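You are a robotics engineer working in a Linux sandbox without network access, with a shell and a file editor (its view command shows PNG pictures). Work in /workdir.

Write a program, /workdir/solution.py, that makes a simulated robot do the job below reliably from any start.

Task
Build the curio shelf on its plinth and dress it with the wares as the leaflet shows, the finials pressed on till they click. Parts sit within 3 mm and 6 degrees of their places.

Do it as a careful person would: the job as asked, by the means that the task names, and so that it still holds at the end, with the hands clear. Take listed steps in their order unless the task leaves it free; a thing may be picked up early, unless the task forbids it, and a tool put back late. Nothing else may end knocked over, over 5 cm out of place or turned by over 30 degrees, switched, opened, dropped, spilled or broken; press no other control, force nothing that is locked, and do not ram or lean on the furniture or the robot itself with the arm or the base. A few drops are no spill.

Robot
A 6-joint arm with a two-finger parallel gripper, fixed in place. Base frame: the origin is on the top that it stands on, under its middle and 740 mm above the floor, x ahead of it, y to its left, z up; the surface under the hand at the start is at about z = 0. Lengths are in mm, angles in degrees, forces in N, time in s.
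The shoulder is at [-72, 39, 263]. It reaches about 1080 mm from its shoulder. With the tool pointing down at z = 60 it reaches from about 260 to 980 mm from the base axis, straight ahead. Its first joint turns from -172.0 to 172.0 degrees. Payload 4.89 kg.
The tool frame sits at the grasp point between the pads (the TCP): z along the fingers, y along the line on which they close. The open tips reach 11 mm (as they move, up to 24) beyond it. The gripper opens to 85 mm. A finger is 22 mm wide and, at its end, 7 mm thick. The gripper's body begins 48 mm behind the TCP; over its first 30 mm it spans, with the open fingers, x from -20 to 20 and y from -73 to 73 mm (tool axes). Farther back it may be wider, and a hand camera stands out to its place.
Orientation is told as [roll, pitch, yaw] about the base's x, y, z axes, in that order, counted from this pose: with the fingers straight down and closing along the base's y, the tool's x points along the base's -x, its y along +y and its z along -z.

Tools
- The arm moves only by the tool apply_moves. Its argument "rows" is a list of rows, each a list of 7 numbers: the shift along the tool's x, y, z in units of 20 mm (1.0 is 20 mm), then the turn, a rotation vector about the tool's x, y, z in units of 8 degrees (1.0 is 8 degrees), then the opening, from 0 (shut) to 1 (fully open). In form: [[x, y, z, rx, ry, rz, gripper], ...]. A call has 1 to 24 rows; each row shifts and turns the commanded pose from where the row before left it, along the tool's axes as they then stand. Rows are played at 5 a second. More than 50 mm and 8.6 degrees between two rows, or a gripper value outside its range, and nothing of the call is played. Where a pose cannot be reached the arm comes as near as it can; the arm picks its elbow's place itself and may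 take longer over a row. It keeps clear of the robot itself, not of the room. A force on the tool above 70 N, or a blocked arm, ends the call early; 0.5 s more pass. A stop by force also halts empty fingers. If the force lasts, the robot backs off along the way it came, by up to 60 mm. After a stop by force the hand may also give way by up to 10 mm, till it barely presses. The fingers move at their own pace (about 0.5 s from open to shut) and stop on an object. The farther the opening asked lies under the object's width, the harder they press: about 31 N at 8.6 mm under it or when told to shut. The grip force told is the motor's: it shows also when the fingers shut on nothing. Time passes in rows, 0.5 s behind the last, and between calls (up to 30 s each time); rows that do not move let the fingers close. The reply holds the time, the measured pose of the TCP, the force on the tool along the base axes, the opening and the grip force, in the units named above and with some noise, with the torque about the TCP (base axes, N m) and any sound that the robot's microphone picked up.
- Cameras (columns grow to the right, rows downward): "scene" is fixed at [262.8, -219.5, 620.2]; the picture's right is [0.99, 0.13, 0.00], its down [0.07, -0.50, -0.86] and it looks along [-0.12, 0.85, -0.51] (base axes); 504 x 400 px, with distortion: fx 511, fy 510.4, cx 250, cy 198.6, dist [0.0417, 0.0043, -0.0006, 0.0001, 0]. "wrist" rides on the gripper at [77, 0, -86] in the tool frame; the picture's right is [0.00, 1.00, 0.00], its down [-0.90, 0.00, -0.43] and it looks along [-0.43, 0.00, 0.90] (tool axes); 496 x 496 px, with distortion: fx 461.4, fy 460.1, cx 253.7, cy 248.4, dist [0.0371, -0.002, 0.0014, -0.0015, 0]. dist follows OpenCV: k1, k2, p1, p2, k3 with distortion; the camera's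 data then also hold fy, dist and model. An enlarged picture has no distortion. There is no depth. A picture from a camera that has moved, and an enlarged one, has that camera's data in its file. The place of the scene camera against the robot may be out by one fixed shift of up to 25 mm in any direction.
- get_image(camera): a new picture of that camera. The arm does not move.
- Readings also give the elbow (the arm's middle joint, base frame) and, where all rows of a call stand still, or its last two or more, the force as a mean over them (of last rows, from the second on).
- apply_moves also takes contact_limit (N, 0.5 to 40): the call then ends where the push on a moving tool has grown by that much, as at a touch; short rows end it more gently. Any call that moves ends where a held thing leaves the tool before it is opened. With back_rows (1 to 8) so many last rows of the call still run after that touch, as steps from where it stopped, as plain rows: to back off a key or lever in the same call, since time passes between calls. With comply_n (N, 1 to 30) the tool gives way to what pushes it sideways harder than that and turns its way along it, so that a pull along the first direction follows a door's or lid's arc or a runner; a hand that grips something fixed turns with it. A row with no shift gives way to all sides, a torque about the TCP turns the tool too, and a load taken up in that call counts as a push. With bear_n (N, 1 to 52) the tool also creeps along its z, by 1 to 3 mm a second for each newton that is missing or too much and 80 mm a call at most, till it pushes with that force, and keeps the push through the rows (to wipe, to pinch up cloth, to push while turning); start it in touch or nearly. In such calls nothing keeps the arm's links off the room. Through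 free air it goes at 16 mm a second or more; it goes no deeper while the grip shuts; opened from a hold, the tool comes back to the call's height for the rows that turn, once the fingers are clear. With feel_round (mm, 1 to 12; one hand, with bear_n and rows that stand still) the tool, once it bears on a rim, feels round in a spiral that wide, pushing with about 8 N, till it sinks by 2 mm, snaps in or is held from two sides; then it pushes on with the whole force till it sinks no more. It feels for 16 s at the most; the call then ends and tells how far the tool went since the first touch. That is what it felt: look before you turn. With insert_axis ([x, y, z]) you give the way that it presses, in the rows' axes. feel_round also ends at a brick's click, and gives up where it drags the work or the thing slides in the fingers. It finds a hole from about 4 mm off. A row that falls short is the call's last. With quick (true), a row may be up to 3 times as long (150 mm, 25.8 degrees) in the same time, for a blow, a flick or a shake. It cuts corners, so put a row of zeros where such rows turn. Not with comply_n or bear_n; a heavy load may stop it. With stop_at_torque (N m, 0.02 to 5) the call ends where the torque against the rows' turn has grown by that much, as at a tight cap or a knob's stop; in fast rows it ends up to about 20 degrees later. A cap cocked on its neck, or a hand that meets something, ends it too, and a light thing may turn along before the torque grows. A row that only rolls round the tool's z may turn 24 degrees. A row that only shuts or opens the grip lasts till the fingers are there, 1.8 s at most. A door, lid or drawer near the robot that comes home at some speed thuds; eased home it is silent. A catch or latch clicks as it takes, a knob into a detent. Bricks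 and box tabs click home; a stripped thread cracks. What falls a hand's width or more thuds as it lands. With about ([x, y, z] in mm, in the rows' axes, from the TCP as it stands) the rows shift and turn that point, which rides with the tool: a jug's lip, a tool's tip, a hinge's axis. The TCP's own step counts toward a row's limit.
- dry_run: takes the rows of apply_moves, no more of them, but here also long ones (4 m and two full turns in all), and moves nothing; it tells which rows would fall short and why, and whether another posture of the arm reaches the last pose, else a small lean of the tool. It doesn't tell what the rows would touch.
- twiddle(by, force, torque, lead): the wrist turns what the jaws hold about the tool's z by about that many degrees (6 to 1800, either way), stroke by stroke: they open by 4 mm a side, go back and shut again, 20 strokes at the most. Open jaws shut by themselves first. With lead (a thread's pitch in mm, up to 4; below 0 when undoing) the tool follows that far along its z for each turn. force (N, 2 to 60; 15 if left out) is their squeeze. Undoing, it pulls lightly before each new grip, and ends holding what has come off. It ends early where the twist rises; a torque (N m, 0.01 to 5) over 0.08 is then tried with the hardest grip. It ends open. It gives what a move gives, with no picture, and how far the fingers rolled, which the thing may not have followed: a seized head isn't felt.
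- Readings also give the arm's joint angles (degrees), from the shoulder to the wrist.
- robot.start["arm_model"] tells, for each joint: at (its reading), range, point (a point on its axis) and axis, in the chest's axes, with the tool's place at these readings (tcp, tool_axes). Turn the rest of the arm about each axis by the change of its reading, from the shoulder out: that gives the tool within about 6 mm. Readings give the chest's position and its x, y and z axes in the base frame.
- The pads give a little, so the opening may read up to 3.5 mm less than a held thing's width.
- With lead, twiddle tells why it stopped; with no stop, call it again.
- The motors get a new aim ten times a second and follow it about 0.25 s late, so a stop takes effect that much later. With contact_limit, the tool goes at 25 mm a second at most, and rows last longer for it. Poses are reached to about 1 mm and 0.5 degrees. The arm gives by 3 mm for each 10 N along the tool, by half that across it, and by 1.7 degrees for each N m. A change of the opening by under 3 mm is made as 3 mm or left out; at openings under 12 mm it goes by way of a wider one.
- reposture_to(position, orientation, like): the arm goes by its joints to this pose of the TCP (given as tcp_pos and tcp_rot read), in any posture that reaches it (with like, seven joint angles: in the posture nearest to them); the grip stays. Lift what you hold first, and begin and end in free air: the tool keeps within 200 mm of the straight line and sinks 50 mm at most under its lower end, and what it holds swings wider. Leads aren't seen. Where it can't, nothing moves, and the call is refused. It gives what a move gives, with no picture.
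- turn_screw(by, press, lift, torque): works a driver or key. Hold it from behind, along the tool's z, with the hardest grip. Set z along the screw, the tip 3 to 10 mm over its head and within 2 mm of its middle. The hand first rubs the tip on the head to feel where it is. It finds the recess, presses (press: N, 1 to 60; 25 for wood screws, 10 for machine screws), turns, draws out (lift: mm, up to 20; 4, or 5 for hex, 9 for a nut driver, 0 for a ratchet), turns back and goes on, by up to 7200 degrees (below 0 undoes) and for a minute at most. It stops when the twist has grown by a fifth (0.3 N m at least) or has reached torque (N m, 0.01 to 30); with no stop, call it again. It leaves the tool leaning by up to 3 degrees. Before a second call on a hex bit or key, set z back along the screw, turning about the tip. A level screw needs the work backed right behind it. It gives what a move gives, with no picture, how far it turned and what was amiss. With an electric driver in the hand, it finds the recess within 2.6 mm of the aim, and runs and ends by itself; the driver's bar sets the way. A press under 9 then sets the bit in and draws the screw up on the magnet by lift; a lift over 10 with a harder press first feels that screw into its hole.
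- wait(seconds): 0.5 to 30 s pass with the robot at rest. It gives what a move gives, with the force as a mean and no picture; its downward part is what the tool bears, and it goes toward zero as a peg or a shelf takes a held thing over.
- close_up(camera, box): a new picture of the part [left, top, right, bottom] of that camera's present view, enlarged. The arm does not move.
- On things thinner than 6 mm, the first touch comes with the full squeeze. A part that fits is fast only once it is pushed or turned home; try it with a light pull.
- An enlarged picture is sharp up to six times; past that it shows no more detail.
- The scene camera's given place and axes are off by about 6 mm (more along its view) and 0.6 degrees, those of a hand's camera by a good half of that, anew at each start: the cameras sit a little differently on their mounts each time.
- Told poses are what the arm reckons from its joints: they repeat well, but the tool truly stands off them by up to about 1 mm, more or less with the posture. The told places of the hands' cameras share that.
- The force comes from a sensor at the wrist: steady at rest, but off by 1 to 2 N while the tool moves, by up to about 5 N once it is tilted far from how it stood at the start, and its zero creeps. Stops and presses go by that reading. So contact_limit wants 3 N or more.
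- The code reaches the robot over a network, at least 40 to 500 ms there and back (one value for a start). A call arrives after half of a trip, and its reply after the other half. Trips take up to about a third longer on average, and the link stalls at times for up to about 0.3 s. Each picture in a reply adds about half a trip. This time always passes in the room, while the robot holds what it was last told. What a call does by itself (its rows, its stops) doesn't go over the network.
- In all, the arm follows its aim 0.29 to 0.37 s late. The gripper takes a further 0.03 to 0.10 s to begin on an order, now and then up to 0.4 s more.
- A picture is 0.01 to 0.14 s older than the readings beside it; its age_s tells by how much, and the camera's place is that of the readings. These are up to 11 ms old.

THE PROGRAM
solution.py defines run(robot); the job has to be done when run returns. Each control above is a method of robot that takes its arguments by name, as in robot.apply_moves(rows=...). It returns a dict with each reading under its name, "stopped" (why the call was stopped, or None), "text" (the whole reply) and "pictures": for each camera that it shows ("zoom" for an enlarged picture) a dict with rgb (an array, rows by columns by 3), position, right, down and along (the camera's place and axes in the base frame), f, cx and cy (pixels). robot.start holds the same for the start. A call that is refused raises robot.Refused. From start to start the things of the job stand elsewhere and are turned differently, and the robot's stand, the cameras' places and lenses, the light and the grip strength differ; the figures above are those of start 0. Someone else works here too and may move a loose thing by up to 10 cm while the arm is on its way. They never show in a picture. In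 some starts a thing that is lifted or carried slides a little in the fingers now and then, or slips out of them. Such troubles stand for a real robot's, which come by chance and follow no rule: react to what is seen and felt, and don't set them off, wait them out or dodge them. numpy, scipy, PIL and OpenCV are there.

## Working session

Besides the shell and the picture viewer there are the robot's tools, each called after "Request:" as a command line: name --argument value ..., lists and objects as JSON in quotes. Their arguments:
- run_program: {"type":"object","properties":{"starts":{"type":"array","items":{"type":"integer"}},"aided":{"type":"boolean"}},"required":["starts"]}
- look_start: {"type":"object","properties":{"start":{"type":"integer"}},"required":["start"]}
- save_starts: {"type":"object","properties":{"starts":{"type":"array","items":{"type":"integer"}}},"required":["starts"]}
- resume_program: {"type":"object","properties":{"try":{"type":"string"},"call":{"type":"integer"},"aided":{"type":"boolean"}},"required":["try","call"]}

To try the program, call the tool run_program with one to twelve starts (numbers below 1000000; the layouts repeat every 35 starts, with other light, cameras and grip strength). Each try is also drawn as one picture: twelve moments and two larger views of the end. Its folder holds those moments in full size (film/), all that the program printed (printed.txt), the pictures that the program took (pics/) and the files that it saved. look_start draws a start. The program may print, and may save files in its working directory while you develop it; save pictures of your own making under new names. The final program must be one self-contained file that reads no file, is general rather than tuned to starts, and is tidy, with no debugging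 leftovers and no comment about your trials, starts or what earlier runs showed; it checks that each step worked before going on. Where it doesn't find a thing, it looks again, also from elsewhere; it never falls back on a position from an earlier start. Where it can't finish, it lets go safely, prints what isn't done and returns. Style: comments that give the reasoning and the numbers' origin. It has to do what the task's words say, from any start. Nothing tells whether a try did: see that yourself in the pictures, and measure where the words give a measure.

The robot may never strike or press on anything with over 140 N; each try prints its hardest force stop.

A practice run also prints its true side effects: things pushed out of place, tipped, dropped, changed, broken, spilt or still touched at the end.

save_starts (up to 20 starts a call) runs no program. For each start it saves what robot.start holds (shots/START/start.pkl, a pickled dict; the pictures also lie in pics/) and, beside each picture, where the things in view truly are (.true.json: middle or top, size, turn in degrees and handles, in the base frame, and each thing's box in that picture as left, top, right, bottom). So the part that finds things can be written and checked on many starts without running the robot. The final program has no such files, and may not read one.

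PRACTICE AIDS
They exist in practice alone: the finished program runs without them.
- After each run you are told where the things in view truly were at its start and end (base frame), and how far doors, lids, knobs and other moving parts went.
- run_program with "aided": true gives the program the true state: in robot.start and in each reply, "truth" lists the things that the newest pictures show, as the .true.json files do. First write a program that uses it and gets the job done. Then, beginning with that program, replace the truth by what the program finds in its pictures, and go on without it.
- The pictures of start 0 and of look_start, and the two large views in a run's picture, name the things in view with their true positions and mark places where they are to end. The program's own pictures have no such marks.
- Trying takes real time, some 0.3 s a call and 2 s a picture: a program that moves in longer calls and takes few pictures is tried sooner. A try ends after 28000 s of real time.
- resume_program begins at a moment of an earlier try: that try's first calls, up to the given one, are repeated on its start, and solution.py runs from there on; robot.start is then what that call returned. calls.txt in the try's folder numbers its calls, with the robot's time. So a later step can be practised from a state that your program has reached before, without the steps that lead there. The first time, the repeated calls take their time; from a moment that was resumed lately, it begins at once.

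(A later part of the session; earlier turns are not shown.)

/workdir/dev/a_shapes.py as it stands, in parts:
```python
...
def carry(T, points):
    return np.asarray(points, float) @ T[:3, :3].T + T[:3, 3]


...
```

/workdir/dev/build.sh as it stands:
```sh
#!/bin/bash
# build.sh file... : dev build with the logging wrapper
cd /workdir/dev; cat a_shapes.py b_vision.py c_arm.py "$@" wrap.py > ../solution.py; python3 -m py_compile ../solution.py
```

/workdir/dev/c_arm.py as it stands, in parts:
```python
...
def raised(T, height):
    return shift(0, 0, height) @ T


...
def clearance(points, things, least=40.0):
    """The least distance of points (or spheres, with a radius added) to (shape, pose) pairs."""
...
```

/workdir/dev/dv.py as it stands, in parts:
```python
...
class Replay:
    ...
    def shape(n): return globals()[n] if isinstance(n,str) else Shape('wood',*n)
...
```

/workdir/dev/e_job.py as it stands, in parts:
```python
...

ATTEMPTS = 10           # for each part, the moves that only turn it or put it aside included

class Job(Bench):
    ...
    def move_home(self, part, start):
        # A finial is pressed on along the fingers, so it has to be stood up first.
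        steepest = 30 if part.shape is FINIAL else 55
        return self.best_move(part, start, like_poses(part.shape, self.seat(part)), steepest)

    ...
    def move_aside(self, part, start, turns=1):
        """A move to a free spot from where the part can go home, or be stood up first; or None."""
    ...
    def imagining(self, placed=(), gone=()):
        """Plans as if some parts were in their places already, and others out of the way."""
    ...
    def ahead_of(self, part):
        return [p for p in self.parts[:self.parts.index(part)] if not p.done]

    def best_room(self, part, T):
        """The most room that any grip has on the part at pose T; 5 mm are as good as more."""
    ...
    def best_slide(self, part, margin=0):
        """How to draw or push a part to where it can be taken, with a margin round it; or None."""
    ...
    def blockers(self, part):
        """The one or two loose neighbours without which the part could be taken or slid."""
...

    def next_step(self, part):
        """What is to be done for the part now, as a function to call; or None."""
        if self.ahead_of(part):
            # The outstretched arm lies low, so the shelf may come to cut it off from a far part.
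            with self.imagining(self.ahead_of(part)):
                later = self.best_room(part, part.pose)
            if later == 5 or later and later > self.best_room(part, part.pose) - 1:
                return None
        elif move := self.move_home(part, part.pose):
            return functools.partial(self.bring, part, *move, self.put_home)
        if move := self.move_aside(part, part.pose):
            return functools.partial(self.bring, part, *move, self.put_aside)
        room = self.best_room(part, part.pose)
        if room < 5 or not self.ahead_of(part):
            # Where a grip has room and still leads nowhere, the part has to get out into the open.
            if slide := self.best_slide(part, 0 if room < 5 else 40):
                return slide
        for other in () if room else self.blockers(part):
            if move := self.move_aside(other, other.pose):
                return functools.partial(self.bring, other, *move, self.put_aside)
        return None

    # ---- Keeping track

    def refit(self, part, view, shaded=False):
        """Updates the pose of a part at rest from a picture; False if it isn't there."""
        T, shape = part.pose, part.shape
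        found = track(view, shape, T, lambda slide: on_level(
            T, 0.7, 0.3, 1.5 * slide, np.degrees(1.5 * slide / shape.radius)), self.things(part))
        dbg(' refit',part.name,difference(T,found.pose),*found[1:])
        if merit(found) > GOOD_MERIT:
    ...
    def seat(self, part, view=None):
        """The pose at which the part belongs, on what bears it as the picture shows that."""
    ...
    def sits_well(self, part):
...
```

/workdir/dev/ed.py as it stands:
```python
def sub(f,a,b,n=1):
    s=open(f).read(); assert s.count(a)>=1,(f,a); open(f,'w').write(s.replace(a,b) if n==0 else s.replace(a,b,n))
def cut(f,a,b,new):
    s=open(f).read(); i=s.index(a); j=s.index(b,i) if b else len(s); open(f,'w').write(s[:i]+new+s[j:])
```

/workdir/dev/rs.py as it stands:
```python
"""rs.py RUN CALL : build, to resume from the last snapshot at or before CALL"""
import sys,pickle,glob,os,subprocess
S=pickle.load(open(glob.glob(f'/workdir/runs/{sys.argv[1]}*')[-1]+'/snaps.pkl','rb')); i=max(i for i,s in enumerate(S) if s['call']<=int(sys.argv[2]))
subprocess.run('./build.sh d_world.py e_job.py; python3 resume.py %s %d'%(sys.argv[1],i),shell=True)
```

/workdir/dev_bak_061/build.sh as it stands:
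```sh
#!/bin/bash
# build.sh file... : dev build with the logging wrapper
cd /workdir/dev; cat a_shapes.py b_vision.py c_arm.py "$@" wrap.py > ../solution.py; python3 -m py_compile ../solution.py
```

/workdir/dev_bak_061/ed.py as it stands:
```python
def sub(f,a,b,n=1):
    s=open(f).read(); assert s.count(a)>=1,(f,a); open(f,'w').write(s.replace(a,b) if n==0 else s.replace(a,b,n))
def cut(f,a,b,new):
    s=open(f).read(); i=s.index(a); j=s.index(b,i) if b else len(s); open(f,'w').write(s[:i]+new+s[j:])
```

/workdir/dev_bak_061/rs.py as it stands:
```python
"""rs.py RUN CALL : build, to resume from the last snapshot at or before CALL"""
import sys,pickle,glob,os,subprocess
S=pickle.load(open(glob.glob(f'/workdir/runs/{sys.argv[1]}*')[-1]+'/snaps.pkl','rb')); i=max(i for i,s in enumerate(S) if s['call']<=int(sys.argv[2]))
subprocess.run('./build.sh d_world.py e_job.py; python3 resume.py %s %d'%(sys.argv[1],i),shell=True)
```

View /workdir/runs/062_start164/film.png

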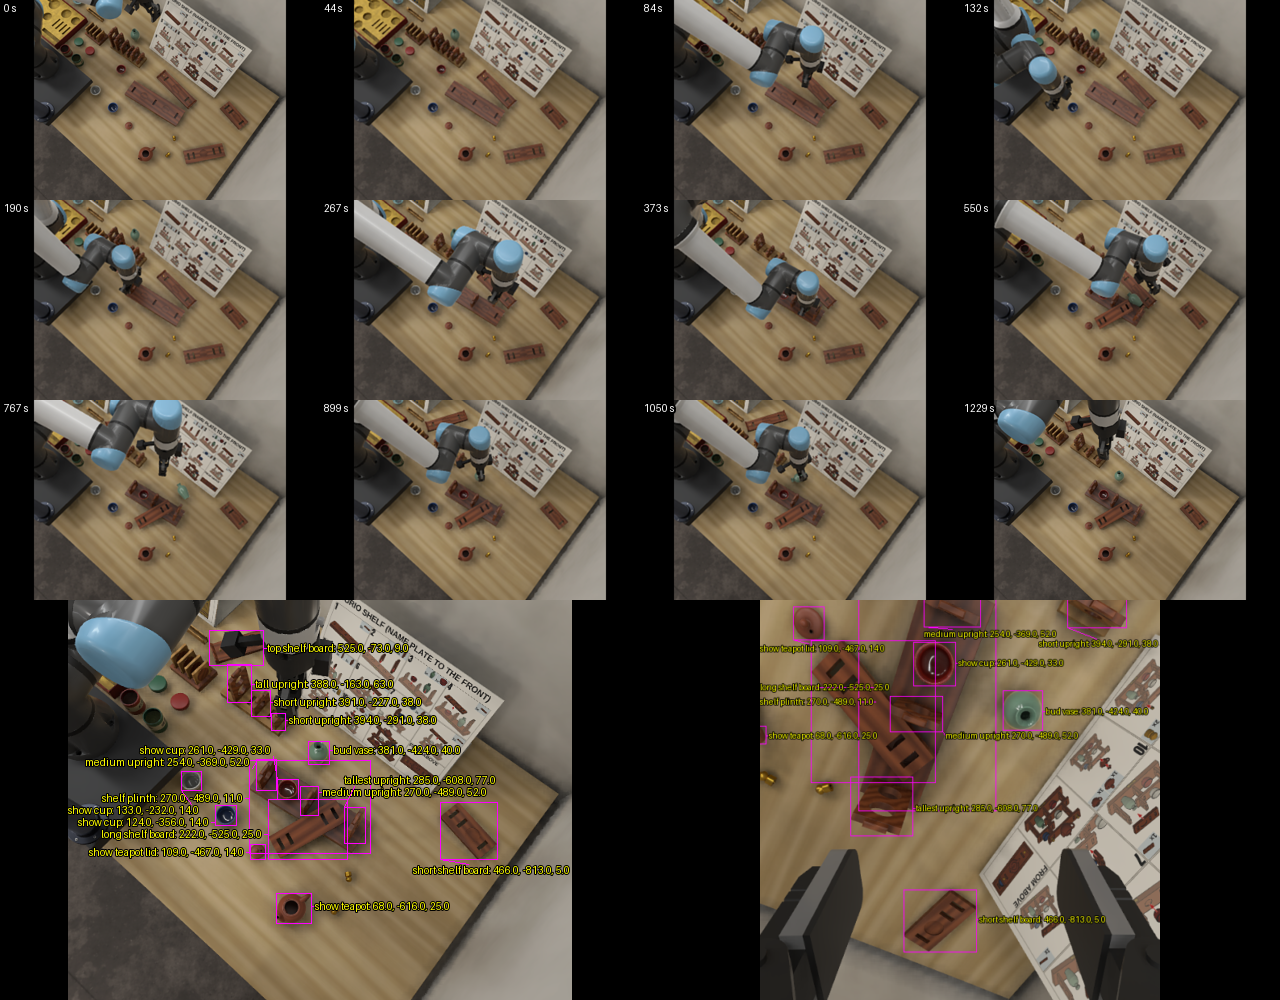

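```bash
cd /workdir/dev; cat c_arm.py
```

```text
# ------------------------------------------------------------------------------------------------
# The arm: reach, clearance, routes and moves
# ------------------------------------------------------------------------------------------------

# Link sizes as robot.start["arm_model"] gives them.
WAIST = np.array([60.0, 0, 263])        # on the first joint's axis, at the shoulder's height
UPPER_ARM, FOREARM, WRIST_LINK, SIDE_STEP, HAND = 425, 392, 100, 134, 242
FULL_STRETCH = 811                      # shoulder to the forearm's end with the elbow bent by 14
POST = np.array([-82, -142, 598])       # the top of a post on the robot's stand
STAND = Shape("dark", [block((-180, 180), (-200, 200), (0, 125))])     # with the 20 mm it keeps off
FULL_GAP = 85
NO_LOAD = np.zeros((0, 3))


def hand_pose(position, yaw, lean=0.0):
    """Fingers down, the camera facing along yaw. A lean below 0 tips the fingers that way too."""
    return pose(position) @ turn(Z, yaw) @ turn(Y, lean) @ pose(axes=np.diag([-1.0, 1, -1]))


def raised(T, height):
    return shift(0, 0, height) @ T


def arm_axes(waist, pitch):
    """Unit vectors: outward, to the arm's left, and along the short wrist link."""
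    out = np.array([np.cos(waist), np.sin(waist), 0])
    return out, np.array([-out[1], out[0], 0]), out * np.cos(pitch) - Z * np.sin(pitch)


def posture(T):
    """Waist angle, wrist's reach, TCP height, and the wrist's pitch, swing and roll (radians).

    Blending these gives moves that swing round the robot and never overwind the last joint.
    """
    x, z = T[:3, 0], T[:3, 2]
    wrist = T[:3, 3] - HAND * z - WAIST
    waist = np.arctan2(wrist[1], wrist[0]) - np.arcsin(min(1, SIDE_STEP / np.hypot(*wrist[:2])))
    out, left, _ = arm_axes(waist, 0)
    link = unit(cross(z, left))
    return np.array([waist, wrist @ out, T[2, 3], np.arctan2(-link[2], link @ out),
                     np.arccos(z @ left), np.arctan2(cross(x, link) @ z, -link @ x)])


def from_posture(u):
    """The pose for a posture, drawn in as far as the arm's length demands."""
    waist, reach, height, pitch, swing, roll = u
    out, left, link = arm_axes(waist, pitch)
    z = left * np.cos(swing) + cross(left, link) * np.sin(swing)
    x = -link * np.cos(roll) - cross(z, link) * np.sin(roll)
    rise = height - HAND * z[2] - WRIST_LINK * link[2] - WAIST[2]
    reach = min(reach, np.sqrt(max(FULL_STRETCH ** 2 - rise ** 2, 0)) + WRIST_LINK * link @ out)
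    position = WAIST + reach * out + SIDE_STEP * left + HAND * z
    return pose((*position[:2], height), np.column_stack([x, cross(z, x), z]))


def arm_at(T):
    """Rows of centre and radius that cover the arm up to the gripper, and the pose's slack.

    The slack tells how far, in mm or degrees, T lies within the nearest of the arm's limits.
    """
    waist, _, _, pitch, swing, roll = posture(T)
    out, left, link = arm_axes(waist, pitch)
    wrist = T[:3, 3] - HAND * T[:3, 2]
    end = wrist - WRIST_LINK * link - SIDE_STEP * left
    stretch = np.linalg.norm(end - WAIST)
    slack = min(stretch - 165, FULL_STRETCH + 1 - stretch, (end - WAIST) @ out - 60,
                168 - abs(np.degrees(roll)), 72 - abs(np.degrees(swing) - 90))
    if slack < -3:
        return None, slack
    lift = np.arctan2(end[2] - WAIST[2], (end - WAIST) @ out) + np.arccos(
        (stretch ** 2 + UPPER_ARM ** 2 - FOREARM ** 2) / (2 * stretch * UPPER_ARM))
    elbow = WAIST + UPPER_ARM * (out * np.cos(lift) + Z * np.sin(lift))
    upper_arm = np.linspace(WAIST, elbow, 8) + 138 * left
    forearm = np.linspace(elbow, end, 12) + 7 * left
    # The arm refuses to bring its forearm nearer to the post, or its hand nearer to the post or
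    # to its own links, than dry runs tell here.
    post = np.linspace(POST * (1, 1, 0), POST, 16)
    hand = carry(T, [(0, 0, 0), (0, 0, -HAND), (0, 0, -120), (80, 0, -100)])
    slack = min(slack, cdist(forearm, post).min() - 102, cdist(hand, post).min() - 105,
                cdist(hand, upper_arm).min() - 150, cdist(hand, forearm).min() - 85)
    corner = end + SIDE_STEP * left
    links = [(upper_arm[3:], 65), (forearm, 52),
             (np.linspace(end - 20 * left, corner, 5), 50),
             (np.linspace(corner - 25 * link, wrist, 4), 50),
             (np.linspace(wrist - 25 * T[:3, 2], wrist + 110 * T[:3, 2], 5), 47)]
    return np.vstack([np.column_stack([centres, np.full(len(centres), radius)])
                      for centres, radius in links]), slack


@functools.cache
def hand_skin(gap):
    """Points all over the gripper, in the tool frame; closest together on the fingertips."""
    rest = [block((-20, 20), (-38, 38), (-48, -80)), turned((38, -76), (38, -140)),
            block((60, 102), (-17, 17), (-77, -128)),       # the camera,
            block((30, 70), (-17, 17), (-100, -135)),       # its bracket
            block((-57, -35), (-17, 17), (-82, -135))]      # and the gripper's plug
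    solids = finger_solids(gap) + rest
    return np.vstack([surface_points(s, 4 if s[:, 2].max() > 0 else 9) for s in solids])


def box_distances(points, shape, T):
    """Points in the frame of a shape at pose T, and how far at least they are from it."""
    local = T[:3, :3].T @ (points.T - T[:3, 3:])
    return local.T, np.maximum(shape.low[:, None] - local, local - shape.high[:, None]).max(0)


def clearance(points, things, least=40.0):
    """The least distance of points (or spheres, with a radius added) to (shape, pose) pairs."""
    radii = points[:, 3] if points.shape[1] > 3 else np.zeros(len(points))
    for shape, T in things:
        local, distances = box_distances(points[:, :3], shape, T)
        near = distances < radii + least
        if near.any():
            least = min(least, (-shape.depth(local[near]) - radii[near]).min())
    return least


def hand_clearance(poses, gap, things, load=NO_LOAD):
    """The least room, up to 25 mm, for arm, hand and a load's points; -inf if out of reach."""
    spheres, slacks = zip(*map(arm_at, poses))
    if min(slacks) < -2.5:
        return -np.inf
    # The room runs out steadily past a limit, so that an arm that has strayed there finds back.
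    # The arm's outline is known less well than the hand's, so it keeps 8 mm more.
    least = clearance(np.vstack(spheres) + (0, 0, 0, 8), things, 25 + 10 * min(0, *slacks))
    skin, poses = np.vstack([hand_skin(round(gap)), load]), np.array(poses)
    # Only what comes near a ball round the skin needs the test point by point.
    for piece in (skin[skin[:, 2] > -45], skin[skin[:, 2] <= -45]):
        middle = (piece.min(0) + piece.max(0)) / 2
        radius, middles = cdist([middle], piece).max(), (poses @ (*middle, 1))[:, :3]
        for thing in things:
            near = poses[box_distances(middles, *thing)[1] < radius + least]
            if len(near):
                least = clearance(np.vstack([carry(T, piece) for T in near]), [thing], least)
    return least


def line(A, B, step, turn_step=7.0):
    """Poses from A (left out) straight to B, at most step mm and turn_step degrees apart."""
    change = difference(A, B)
    count = int(max(np.linalg.norm(change[:3]) / step, np.linalg.norm(change[3:]) / turn_step)) + 1
    return [nudged(A, change * (i + 1) / count) for i in range(count)]


def sweep(A, B, step):
    """Like line, but blending the postures."""
    a, b = posture(A), posture(B)
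    count = 1
    while True:
        poses = [from_posture(u) for u in np.linspace(a, b, count + 1)]
        changes = np.array([difference(P, Q) for P, Q in zip(poses, poses[1:])])
        excess = max(np.linalg.norm(changes[:, :3], axis=1).max() / step,
                     np.linalg.norm(changes[:, 3:], axis=1).max() / 8.2)
        if excess <= 1:
            return poses[1:]
        count = int(count * excess) + 1


def ways_up(T):
    """Ways to rise from T, for each mm of height: plumb, along the fingers, outward and inward."""
    out = unit((T[:3, 3] - WAIST) * (1, 1, 0))
    return Z, -T[:3, 2] / max(-T[2, 2], 0.5), Z + 0.6 * out, Z - 0.6 * out


def routes(start, goal, room, room_aloft):
    """Yields the upper corners of clear ways up from start, across and down, plainest first.

    room tells the least room along a list of poses. Each way is as low as leaves 18 mm across.
    """
    ends = start, goal

    @functools.cache
    def top(end, *rise):
        return from_posture(posture(shift(*rise) @ ends[end]))

    @functools.cache
    def leads_up(end, *rise):
        return room(line(ends[end], top(end, *rise), 12)) > min(room([ends[end]]), 7) - 1

    @functools.cache
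    def leads_across(a, b):
        return room_aloft(sweep(top(*a), top(*b), 14)) > 18

    for choice in sorted(itertools.product(range(4), repeat=2), key=sum):
        for height in min(start[2, 3], goal[2, 3]) + np.arange(0, 450, 25):
            a, b = ((end, *max(0, height - T[2, 3]) * ways_up(T)[choice[end]])
                    for end, T in enumerate(ends))
            if leads_across(a, a) and leads_across(b, b):
                if not (leads_up(*a) and leads_up(*b)):
                    break
                if leads_across(a, b):
                    yield top(*a), top(*b)
                    break


class Arm:
    """Moves the hand and takes pictures. aim is the commanded pose, tool the measured one."""

    def __init__(self, robot):
        self.robot, self.optics = robot, Optics()
        self.opening, self.offset, self.clicks = FULL_GAP, np.zeros(3), 0
        self.note(robot.start)
        # The TCP readings and the hand camera's told place differ by a small fixed shift.
        self.offset = self.look().tool[:3, 3] - self.tool[:3, 3]
        self.note(robot.start)
        self.aim = self.tool

    def note(self, reply):
        roll, pitch, yaw = reply["tcp_rot"]
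        self.tool = (pose(reply["tcp_pos"] + self.offset) @ turn(Z, yaw) @ turn(Y, pitch)
                     @ turn(X, roll) @ hand_pose((0, 0, 0), 0))
        self.gap, self.text = reply["finger_gap"], reply["text"]
        self.force = np.array(reply.get("mean force", reply["ft_force"]))
        self.clicks += "snap" in str(reply.get("heard"))

    def rows(self, poses):
        changes = [difference(A, B) for A, B in zip([self.aim] + poses, poses)]
        return [[*map(float, c / (20, 20, 20, 8, 8, 8)), float(self.opening / FULL_GAP)]
                for c in changes]

    def reaches(self, poses):
        """Whether the arm can go straight from one of these poses to the next, by a dry run."""
        try:
            return "fall short" not in self.robot.dry_run(rows=self.rows(poses))["text"]
        except self.robot.Refused:      # too long to be tried at once; the move itself will tell
            return True

    def play(self, poses, **options):
        """Goes through the poses, a row each. Returns why it stopped short, or None."""
        for first in range(0, len(poses), 24):
            chunk = poses[first:first + 24]
            try:
                reply = self.robot.apply_moves(rows=self.rows(chunk), **options)
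            except self.robot.Refused as refusal:
                return str(refusal)
            self.note(reply)
            stop = reply["stopped"] or ("out of reach" if "out of reach" in self.text else None)
            self.aim = self.tool if stop else chunk[-1]
            if stop:
                return stop
        # Rows are relative, so small errors in the aim would add up. In free air the hand rests
        # within 0.7 mm of the true aim: move the reckoning halfway there.
        if np.linalg.norm(self.force) < 3:
            self.aim = nudged(self.aim, 0.5 * difference(self.aim, self.tool))
        return None

    def set_fingers(self, opening):
        self.opening = float(np.clip(opening, 0, FULL_GAP))
        return self.play([self.aim] * 3)

    def look(self, shape=None, T=None):
        """A hand camera picture; enlarged round a shape at pose T, if that is small in it."""
        reply = None
        if shape is not None:
            local = carry(inverse(self.tool @ MOUNT) @ T, shape.corners)
            pixels = local[:, :2] / np.maximum(local[:, 2:], 20) * FOCAL + PICTURE / 2
            low, high = np.clip([pixels.min(0), pixels.max(0)], 0, PICTURE)
            # Keep 15 mm of the surroundings in the picture; past 4 times there is no more to gain.
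            margin = 15 * FOCAL / max(local[:, 2].mean(), 20)
            half = max((high - low).max() / 2 + margin, PICTURE / 8)
            if half < 0.42 * PICTURE:
                x, y = np.clip((low + high) / 2, half, PICTURE - half)
                box = [int(v) for v in (x - half, y - half, x + half, y + half)]
                reply = self.robot.close_up(camera="wrist", box=box)["pictures"]["zoom"]
        if reply is None:
            reply = self.robot.get_image(camera="wrist")["pictures"]["wrist"]
        return View(reply, self.gap, self.optics)


def look_pose(point, yaw, distance, lean=0.0):
    """The hand's pose that has point in the middle of the picture, at that distance."""
    T = hand_pose((0, 0, 0), yaw, lean)
    return pose(point - carry(T @ MOUNT, distance * Z)) @ T
```

```bash
cd /workdir/dev; python3 - <<'E'
from ed import *
cut('e_job.py',"    def next_step(self, part):","    # ---- Keeping track",'''    def intruders(self, part, margin):
        """The parts that lie astray within so many mm of the place of the part that is due."""
        skin = np.vstack([carry(raised(self.seat(part), h), part.shape.skin) for h in (0, 20)])
        return [p for p in self.parts if p is not part and not p.done and p.pose is not None
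                and clearance(skin, [(p.shape, p.pose)], margin) < margin and not self.sits_well(p)]

    def clear_away(self, parts):
        """A step that gets one of these parts out of the way; or None."""
        for part in parts:
            if move := self.move_aside(part, part.pose):
                return functools.partial(self.bring, part, *move, self.put_aside)
            if slide := self.best_slide(part, 40):
                return slide
        return None

    def next_step(self, part):
        """What is to be done for the part now, as a function to call; or None."""
        due = not self.ahead_of(part)
        if not due:
            # The outstretched arm lies low, so the shelf may come to cut it off from a far part.
            with self.imagining(self.ahead_of(part)):
                later = self.best_room(part, part.pose)
            if later == 5 or later and later > self.best_room(part, part.pose) - 1:
                return None
        elif step := self.clear_away(self.intruders(part, 10)):
            return step
        elif move := self.move_home(part, part.pose):
            return functools.partial(self.bring, part, *move, self.put_home)
        if move := self.move_aside(part, part.pose):
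            return functools.partial(self.bring, part, *move, self.put_aside)
        room = self.best_room(part, part.pose)
        if room == 5:
            # A grip has room and still leads nowhere: the hand lacks it at one end or the other.
            return due and (self.clear_away(self.intruders(part, 50)) or self.best_slide(part, 40))
        return self.best_slide(part) or self.clear_away(() if room else self.blockers(part))

''')
sub('e_job.py',"ATTEMPTS = 10 ","ATTEMPTS = 14 ")
E
sed -n '/def next_step/,/Keeping track/p' e_job.py; python3 rs.py 062_start164 349
```

```text
    def next_step(self, part):
        """What is to be done for the part now, as a function to call; or None."""
        due = not self.ahead_of(part)
        if not due:
            # The outstretched arm lies low, so the shelf may come to cut it off from a far part.
            with self.imagining(self.ahead_of(part)):
                later = self.best_room(part, part.pose)
            if later == 5 or later and later > self.best_room(part, part.pose) - 1:
                return None
        elif step := self.clear_away(self.intruders(part, 10)):
            return step
        elif move := self.move_home(part, part.pose):
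            return functools.partial(self.bring, part, *move, self.put_home)
        if move := self.move_aside(part, part.pose):
            return functools.partial(self.bring, part, *move, self.put_aside)
        room = self.best_room(part, part.pose)
        if room == 5:
            # A grip has room and still leads nowhere: the hand lacks it at one end or the other.
            return due and (self.clear_away(self.intruders(part, 50)) or self.best_slide(part, 40))
        return self.best_slide(part) or self.clear_away(() if room else self.blockers(part))

    # ---- Keeping track
/workdir/runs/062_start164 349 3
```

```bash
cd /workdir/dev; python3 - <<'E'
from ed import *
cut('e_job.py',"        if room == 5:\n            # A grip has room","    # ---- Keeping track",'''        # Where a grip has room and still leads nowhere, the hand lacks it at the other end, or
        # the part has to get out into the open.
        if due and room and (step := self.clear_away(self.intruders(part, 50))):
            return step
        if (due or room < 5) and (slide := self.best_slide(part, 0 if room < 5 else 40)):
            return slide
        return None if room else self.clear_away(self.blockers(part))

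''')
E
python3 rs.py 062_start164 385
```

```text
/workdir/runs/062_start164 380 4
```

Request:
resume_program --try "062_start164" --call 380 --aided true

```text
start 164: the program ran to its end; ended at 1919 s after 660 calls; force stops 0; side effects: none; picture: runs/063_start164/film.png
truly, at the start (base frame, mm): shelf plinth middle [269.0, -489.0, 11.0], turned -83.0 degrees; medium upright middle [389.0, -195.0, 48.0], turned -87.0 degrees; medium upright middle [392.0, -259.0, 48.0], turned -87.0 degrees; tallest upright middle [386.0, -131.0, 73.0], turned -87.0 degrees; short upright middle [394.0, -291.0, 38.0], turned -87.0 degrees; tall upright middle [388.0, -163.0, 63.0], turned -87.0 degrees; short upright middle [391.0, -227.0, 38.0], turned -87.0 degrees; long shelf board middle [233.0, -811.0, 5.0], turned 141.0 degrees; short shelf board middle [466.0, -813.0, 5.0], turned -102.0 degrees; top shelf board middle [394.0, -523.0, 9.0], turned -97.0 degrees; show cup middle [294.0, -251.0, 14.0], turned 96.0 degrees; show cup middle [133.0, -232.0, 14.0], turned 81.0 degrees; show cup middle [124.0, -356.0, 14.0], turned 176.0 degrees; bud vase middle [476.0, -184.0, 40.0], turned -180.0 degrees; show teapot middle [68.0, -616.0, 25.0], turned 165.0 degrees; show teapot lid middle [109.0, -467.0, 14.0], turned -42.0 degrees
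truly, at the end (base frame, mm): shelf plinth middle [270.0, -489.0, 11.0], turned -83.0 degrees; medium upright middle [254.0, -370.0, 52.0], turned 97.0 degrees; medium upright middle [270.0, -489.0, 52.0], turned -83.0 degrees; tallest upright middle [285.0, -608.0, 77.0], turned -83.0 degrees; short upright middle [276.0, -540.0, 162.0], turned -82.0 degrees; tall upright middle [258.0, -398.0, 137.0], turned -83.0 degrees; short upright middle [272.0, -513.0, 112.0], turned -83.0 degrees; long shelf board middle [263.0, -441.0, 87.0], turned -83.0 degrees; short shelf board middle [278.0, -561.0, 137.0], turned -83.0 degrees; top shelf board middle [267.0, -469.0, 191.0], turned -82.0 degrees; show cup middle [261.0, -429.0, 33.0], turned 128.0 degrees; show cup middle [263.0, -444.0, 103.0], turned 101.0 degrees; show cup middle [280.0, -576.0, 153.0], turned -146.0 degrees; bud vase middle [277.0, -551.0, 59.0], turned -141.0 degrees; show teapot middle [266.0, -463.0, 214.0], turned -83.0 degrees; show teapot lid middle [266.0, -470.0, 243.0], turned -13.0 degrees
Trying again: the upper short upright isn't where it was.
Trying again: the right finial slipped out of the fingers.
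The shelf is built and dressed.
calls 661 real 542 cpu 125
```

```bash
cd /workdir/dev; python3 ok3.py 063; grep "==\|TROUBLE\|FOUND" ../runs/063_start164/trace.txt | cut -c1-170 | head -14; echo; grep -B8 -A3 "TROUBLE" ../runs/062_start160/trace.txt ../runs/062_start165/trace.txt -h | grep -v "feel\|anyhow\|check" | cut -c1-170; grep -h "FOUND" ../runs/062_start16[05]/trace.txt
```

```text
063_start164 worst 1.8 brass finial@-110 MISSING; brass finial@70 MISSING
[4] == long board put_aside [ 220.18 -521.95   29.87] [ 381.51 -421.34   10.  ] [  2.  77. -74.] [-1. 90. -8.]
[23] == vase put_home [ 387.35 -590.43   16.08] [ 277.93 -547.46   19.18] [ -25.  116. -137.] [-43.  96.   6.]
[52] == long board put_aside [ 380.72 -421.55   10.16] [ 383.94 -417.14   87.33] [52. 94. -3.] [-19. 140.  66.]
[92] FOUND long board [ 409.46 -363.94   16.02] [-0.1  -0.06  0.99] 0.97
[92] == long board put_home [ 409.41 -363.34   11.16] [ 264.42 -438.38   81.69] [ 3. 92. 54.] [-6. 90.  2.]
[124] == tall upright put_home [ 387.31 -161.25   18.  ] [ 259.16 -395.21   92.18] [-0. 90. 40.] [-0. 90.  2.]
[157] == white cup put_home [ 133.43 -230.36    0.1 ] [ 264.72 -443.26   89.71] [36. 94. -6.] [36. 94. -5.]
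[185] == lower short upright put_home [ 390.23 -225.18   18.  ] [ 273.03 -511.61   92.61] [-0. 90. 34.] [-0. 90.  1.]
[219] == short board put_home [ 465.78 -810.73   -0.18] [ 279.46 -559.53  131.93] [-0. 90. 30.] [ 0. 90.  1.]
[256] == upper short upright put_home [ 393.16 -289.11   18.  ] [ 275.72 -538.85  142.11] [-0. 90. 29.] [-0. 90.  1.]
[259] TROUBLE the upper short upright isn't where it was 
[284] FOUND upper short upright [ 382.85 -259.03   23.4 ] [ 1.  0. -0.] 0.88
[284] == upper short upright put_home [ 384.13 -278.99   23.4 ] [ 275.72 -538.85  142.11] [-28. 114.  37.] [54. 89.  0.]
[318] == blue cup put_home [ 124.7  -352.73    0.21] [ 280.44 -576.07  139.34] [  0.  90. -11.] [ -0.  90. -29.]

[188]  miss [-0.4  -0.5  16.31  0.35 -0.16  0.  ]
[190]  held [ 0.18 -0.16  0.   -0.19 -0.19 -0.01] 0.88 0.86334956 187.43
[190]  shelf [-0.2   0.06  0.06  0.    0.01 -0.01] 0.99 1.0 336.02
[190]  miss [ 0.2  -0.25 -0.09 -0.19 -0.06  0.  ]
[198]  down -0.40 [ 0.01  0.69  0.41  0.24  0.04 -0.04] [-0.12 -0.14  2.52] 7
[201]  shelf [ 0.25 -0.25  0.08 -0.    0.01  0.05] 0.96 1.0 691.13
[201]  placed [-3.09  0.54  1.37  0.2   4.91 -0.  ] 0.84 0.93092895 308.05
[201] TROUBLE the red cup doesn't seem to sit well 
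[214] near red cup [204.97 588.36  34.4 ] 4
--
[368] == lower short upright put_home [ -6.09 534.07  18.  ] [275.72 638.54  91.88] [-0. 90. 36.] [-0. 90. 24.]
[372]  refit lower short upright [-0.05 -0.17 -0.43  0.02 -0.    0.14] 0.96 1.0 310.08
[375]  refit lower short upright [ 0.05 -0.24 -0.38  0.01 -0.05  0.08] 0.96 0.95151997 315.47
[375]  at grip [-0.09  0.48  0.02  0.22 -0.25  0.18]
[376]  gap 58.00 58 [-0.52 -0.62  0.98]
[378]  held [ 0.29  0.45  0.23 -0.26  0.55  0.02] 0.83 0.9592141 278.37
[380] stop stopped in row 9: the held thing left the tool; the commanded pose is now the measured one [ 30.82 557.76 249.13] [-1.  -0.5  0.6] 0.00
[381] DROP lower short upright stopped in row 9: the held thing left the tool; the commanded pose is now the measured one 0.00 [ 30.76 558.04 221.91]
[381] TROUBLE the lower short upright slipped out of the fingers 
[394] near lower short upright [ 30.85 558.19 241.91] 4
--
[534]  bearer [-0.02 -0.02 -0.03  0.   -0.01 -0.  ] 0.98 1.0 580.66
[534]  placed [ 0.6  -0.37 -0.3   0.03 -0.11  0.02] 0.92 1.0 310.14
[537]  refit blue cup [-0.35 -0.4  -0.05  0.01 -0.01  0.01] 0.86 0.94817096 322.63
[537]  refit right finial [-0.02 -0.3   0.6   0.98  0.   -0.  ] 0.86 0.9998657 105.18
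[537]  refit lid [ 0.11  1.5   0.24 -0.02  0.   -0.  ] 1.00 0.987809 74.21
[537] == blue cup put_home [223.92 409.    -0.1 ] [326.48 675.62 138.92] [-0. 90.  2.] [ 0. 90. 12.]
[540]  refit blue cup [ 0.  0.  0.  0. -0.  0.] 0.00 0.0066225166 313.24
[540] TROUBLE the blue cup isn't where it was 
[545] dry run fails
[546] dry run fails
[547] dry run fails
--
[92]  miss [-0.8  -0.19 -0.12  0.34 -0.18  0.25]
[108]  down -0.30 [ 0.06 -0.5   0.3  -0.01  0.03  0.23] [-2.54  0.76  6.22] 15
[111]  shelf [-0.12 -0.41  0.02 -0.   -0.   -0.04] 0.91 1.0 753.82
[111]  placed [-0.16 -0.15 -0.1  -0.01  0.17 -0.22] 0.69 1.0 353.54
[111] TROUBLE the left medium upright doesn't seem to sit well 
[124] near left medium upright [459.85 -71.04  51.72] 4
--
[445]  down -0.19 [-0.13  0.14  0.19 -0.05 -0.    0.08] [-0.01  0.21  2.94] 12
[448]  shelf [ 0.    0.12  0.06 -0.01  0.   -0.06] 0.93 0.9934169 896.17
[448]  bearer [-0.01  0.03 -0.07  0.   -0.01 -0.09] 0.98 1.0 552.50
[448]  placed [ 0.2   0.18 -0.41 -0.11 -0.41  0.17] 0.87 1.0 308.70
[451]  refit blue cup [-0.21 -0.38 -0.11 -0.   -0.01 -0.01] 0.83 0.9807622 322.96
[451] == blue cup put_home [544.22 280.2   -0.11] [ 612.13 -212.55  139.27] [  0.  90. -15.] [-0. 90. 19.]
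[454]  refit blue cup [-6.25 -3.64 -0.01  0.   -0.    0.1 ] 0.11 0.01986755 307.41
[454] TROUBLE the blue cup isn't where it was 
[467] near blue cup [544.22 280.2   13.89] 4
[226] FOUND red cup [205.78 590.03  31.51] [0.01 0.   1.  ] 0.98
[406] FOUND lower short upright [-35.44 504.3   23.21] [-1. -0. -0.] 0.89
[581] FOUND blue cup [158.27 465.15  13.4 ] [0.01 0.01 1.  ] 0.96
[136] FOUND left medium upright [459.96 -70.94  52.4 ] [0. 0. 1.] 0.88
[479] FOUND blue cup [517.11 238.11  13.62] [-0.  0.  1.] 0.97
```

```bash
cd /workdir/dev; cat xdrop.py; ./build.sh d_world.py e_job.py; cp -r /workdir/dev /workdir/dev_bak_063
```

```text
# ---- practice only: let parts fall on purpose
_follow=Bench.follow; _take=Job.take; DROPPED=set(); P_DROP=0.4
def _t(s,part,grip):
    if not hasattr(s,'rng'): s.rng=np.random.default_rng(int(abs(s.arm.robot.start['tcp_pos'][0]*10))+SEED)
    s.drop=int(s.rng.integers(5,42)) if part.name not in DROPPED and s.rng.random()<P_DROP and ONLY in part.name else None
    _take(s,part,grip)
def _f(s,path,**o):
    if s.held and getattr(s,'drop',None) is not None:
        if s.drop>=len(path): s.drop-=len(path)
        else:
            arm=s.arm; path=path[:s.drop+2]; s.drop=None; DROPPED.add(s.held.name)
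            if len(path)>20: arm.play(path[:-10]); path=path[-10:]
            rows=arm.rows(path)
            for r in rows[-2:]: r[6]=min(1,(arm.gap+10)/85)
            arm.note(arm.robot.apply_moves(rows=rows)); arm.aim=path[-1]; arm.opening=rows[-1][6]*85
            dbg('DROP (test)',s.held.name,(arm.tool@s.grip)[:3,3])
            part,s.held,s.shaken=s.held,None,True; part.pose=arm.tool@s.grip; part.lose()
            raise Trouble('test drop '+part.name)
    return _follow(s,path,**o)
Bench.follow=_f; Job.take=_t
SEED=1; ONLY=""
```

```bash
cd /workdir/dev; cat xdrop.py >> ../solution.py; echo 'SEED=7; P_DROP=0.17' >> ../solution.py; tail -3 ../solution.py
```

```text
Bench.follow=_f; Job.take=_t
SEED=1; ONLY=""
SEED=7; P_DROP=0.17
```

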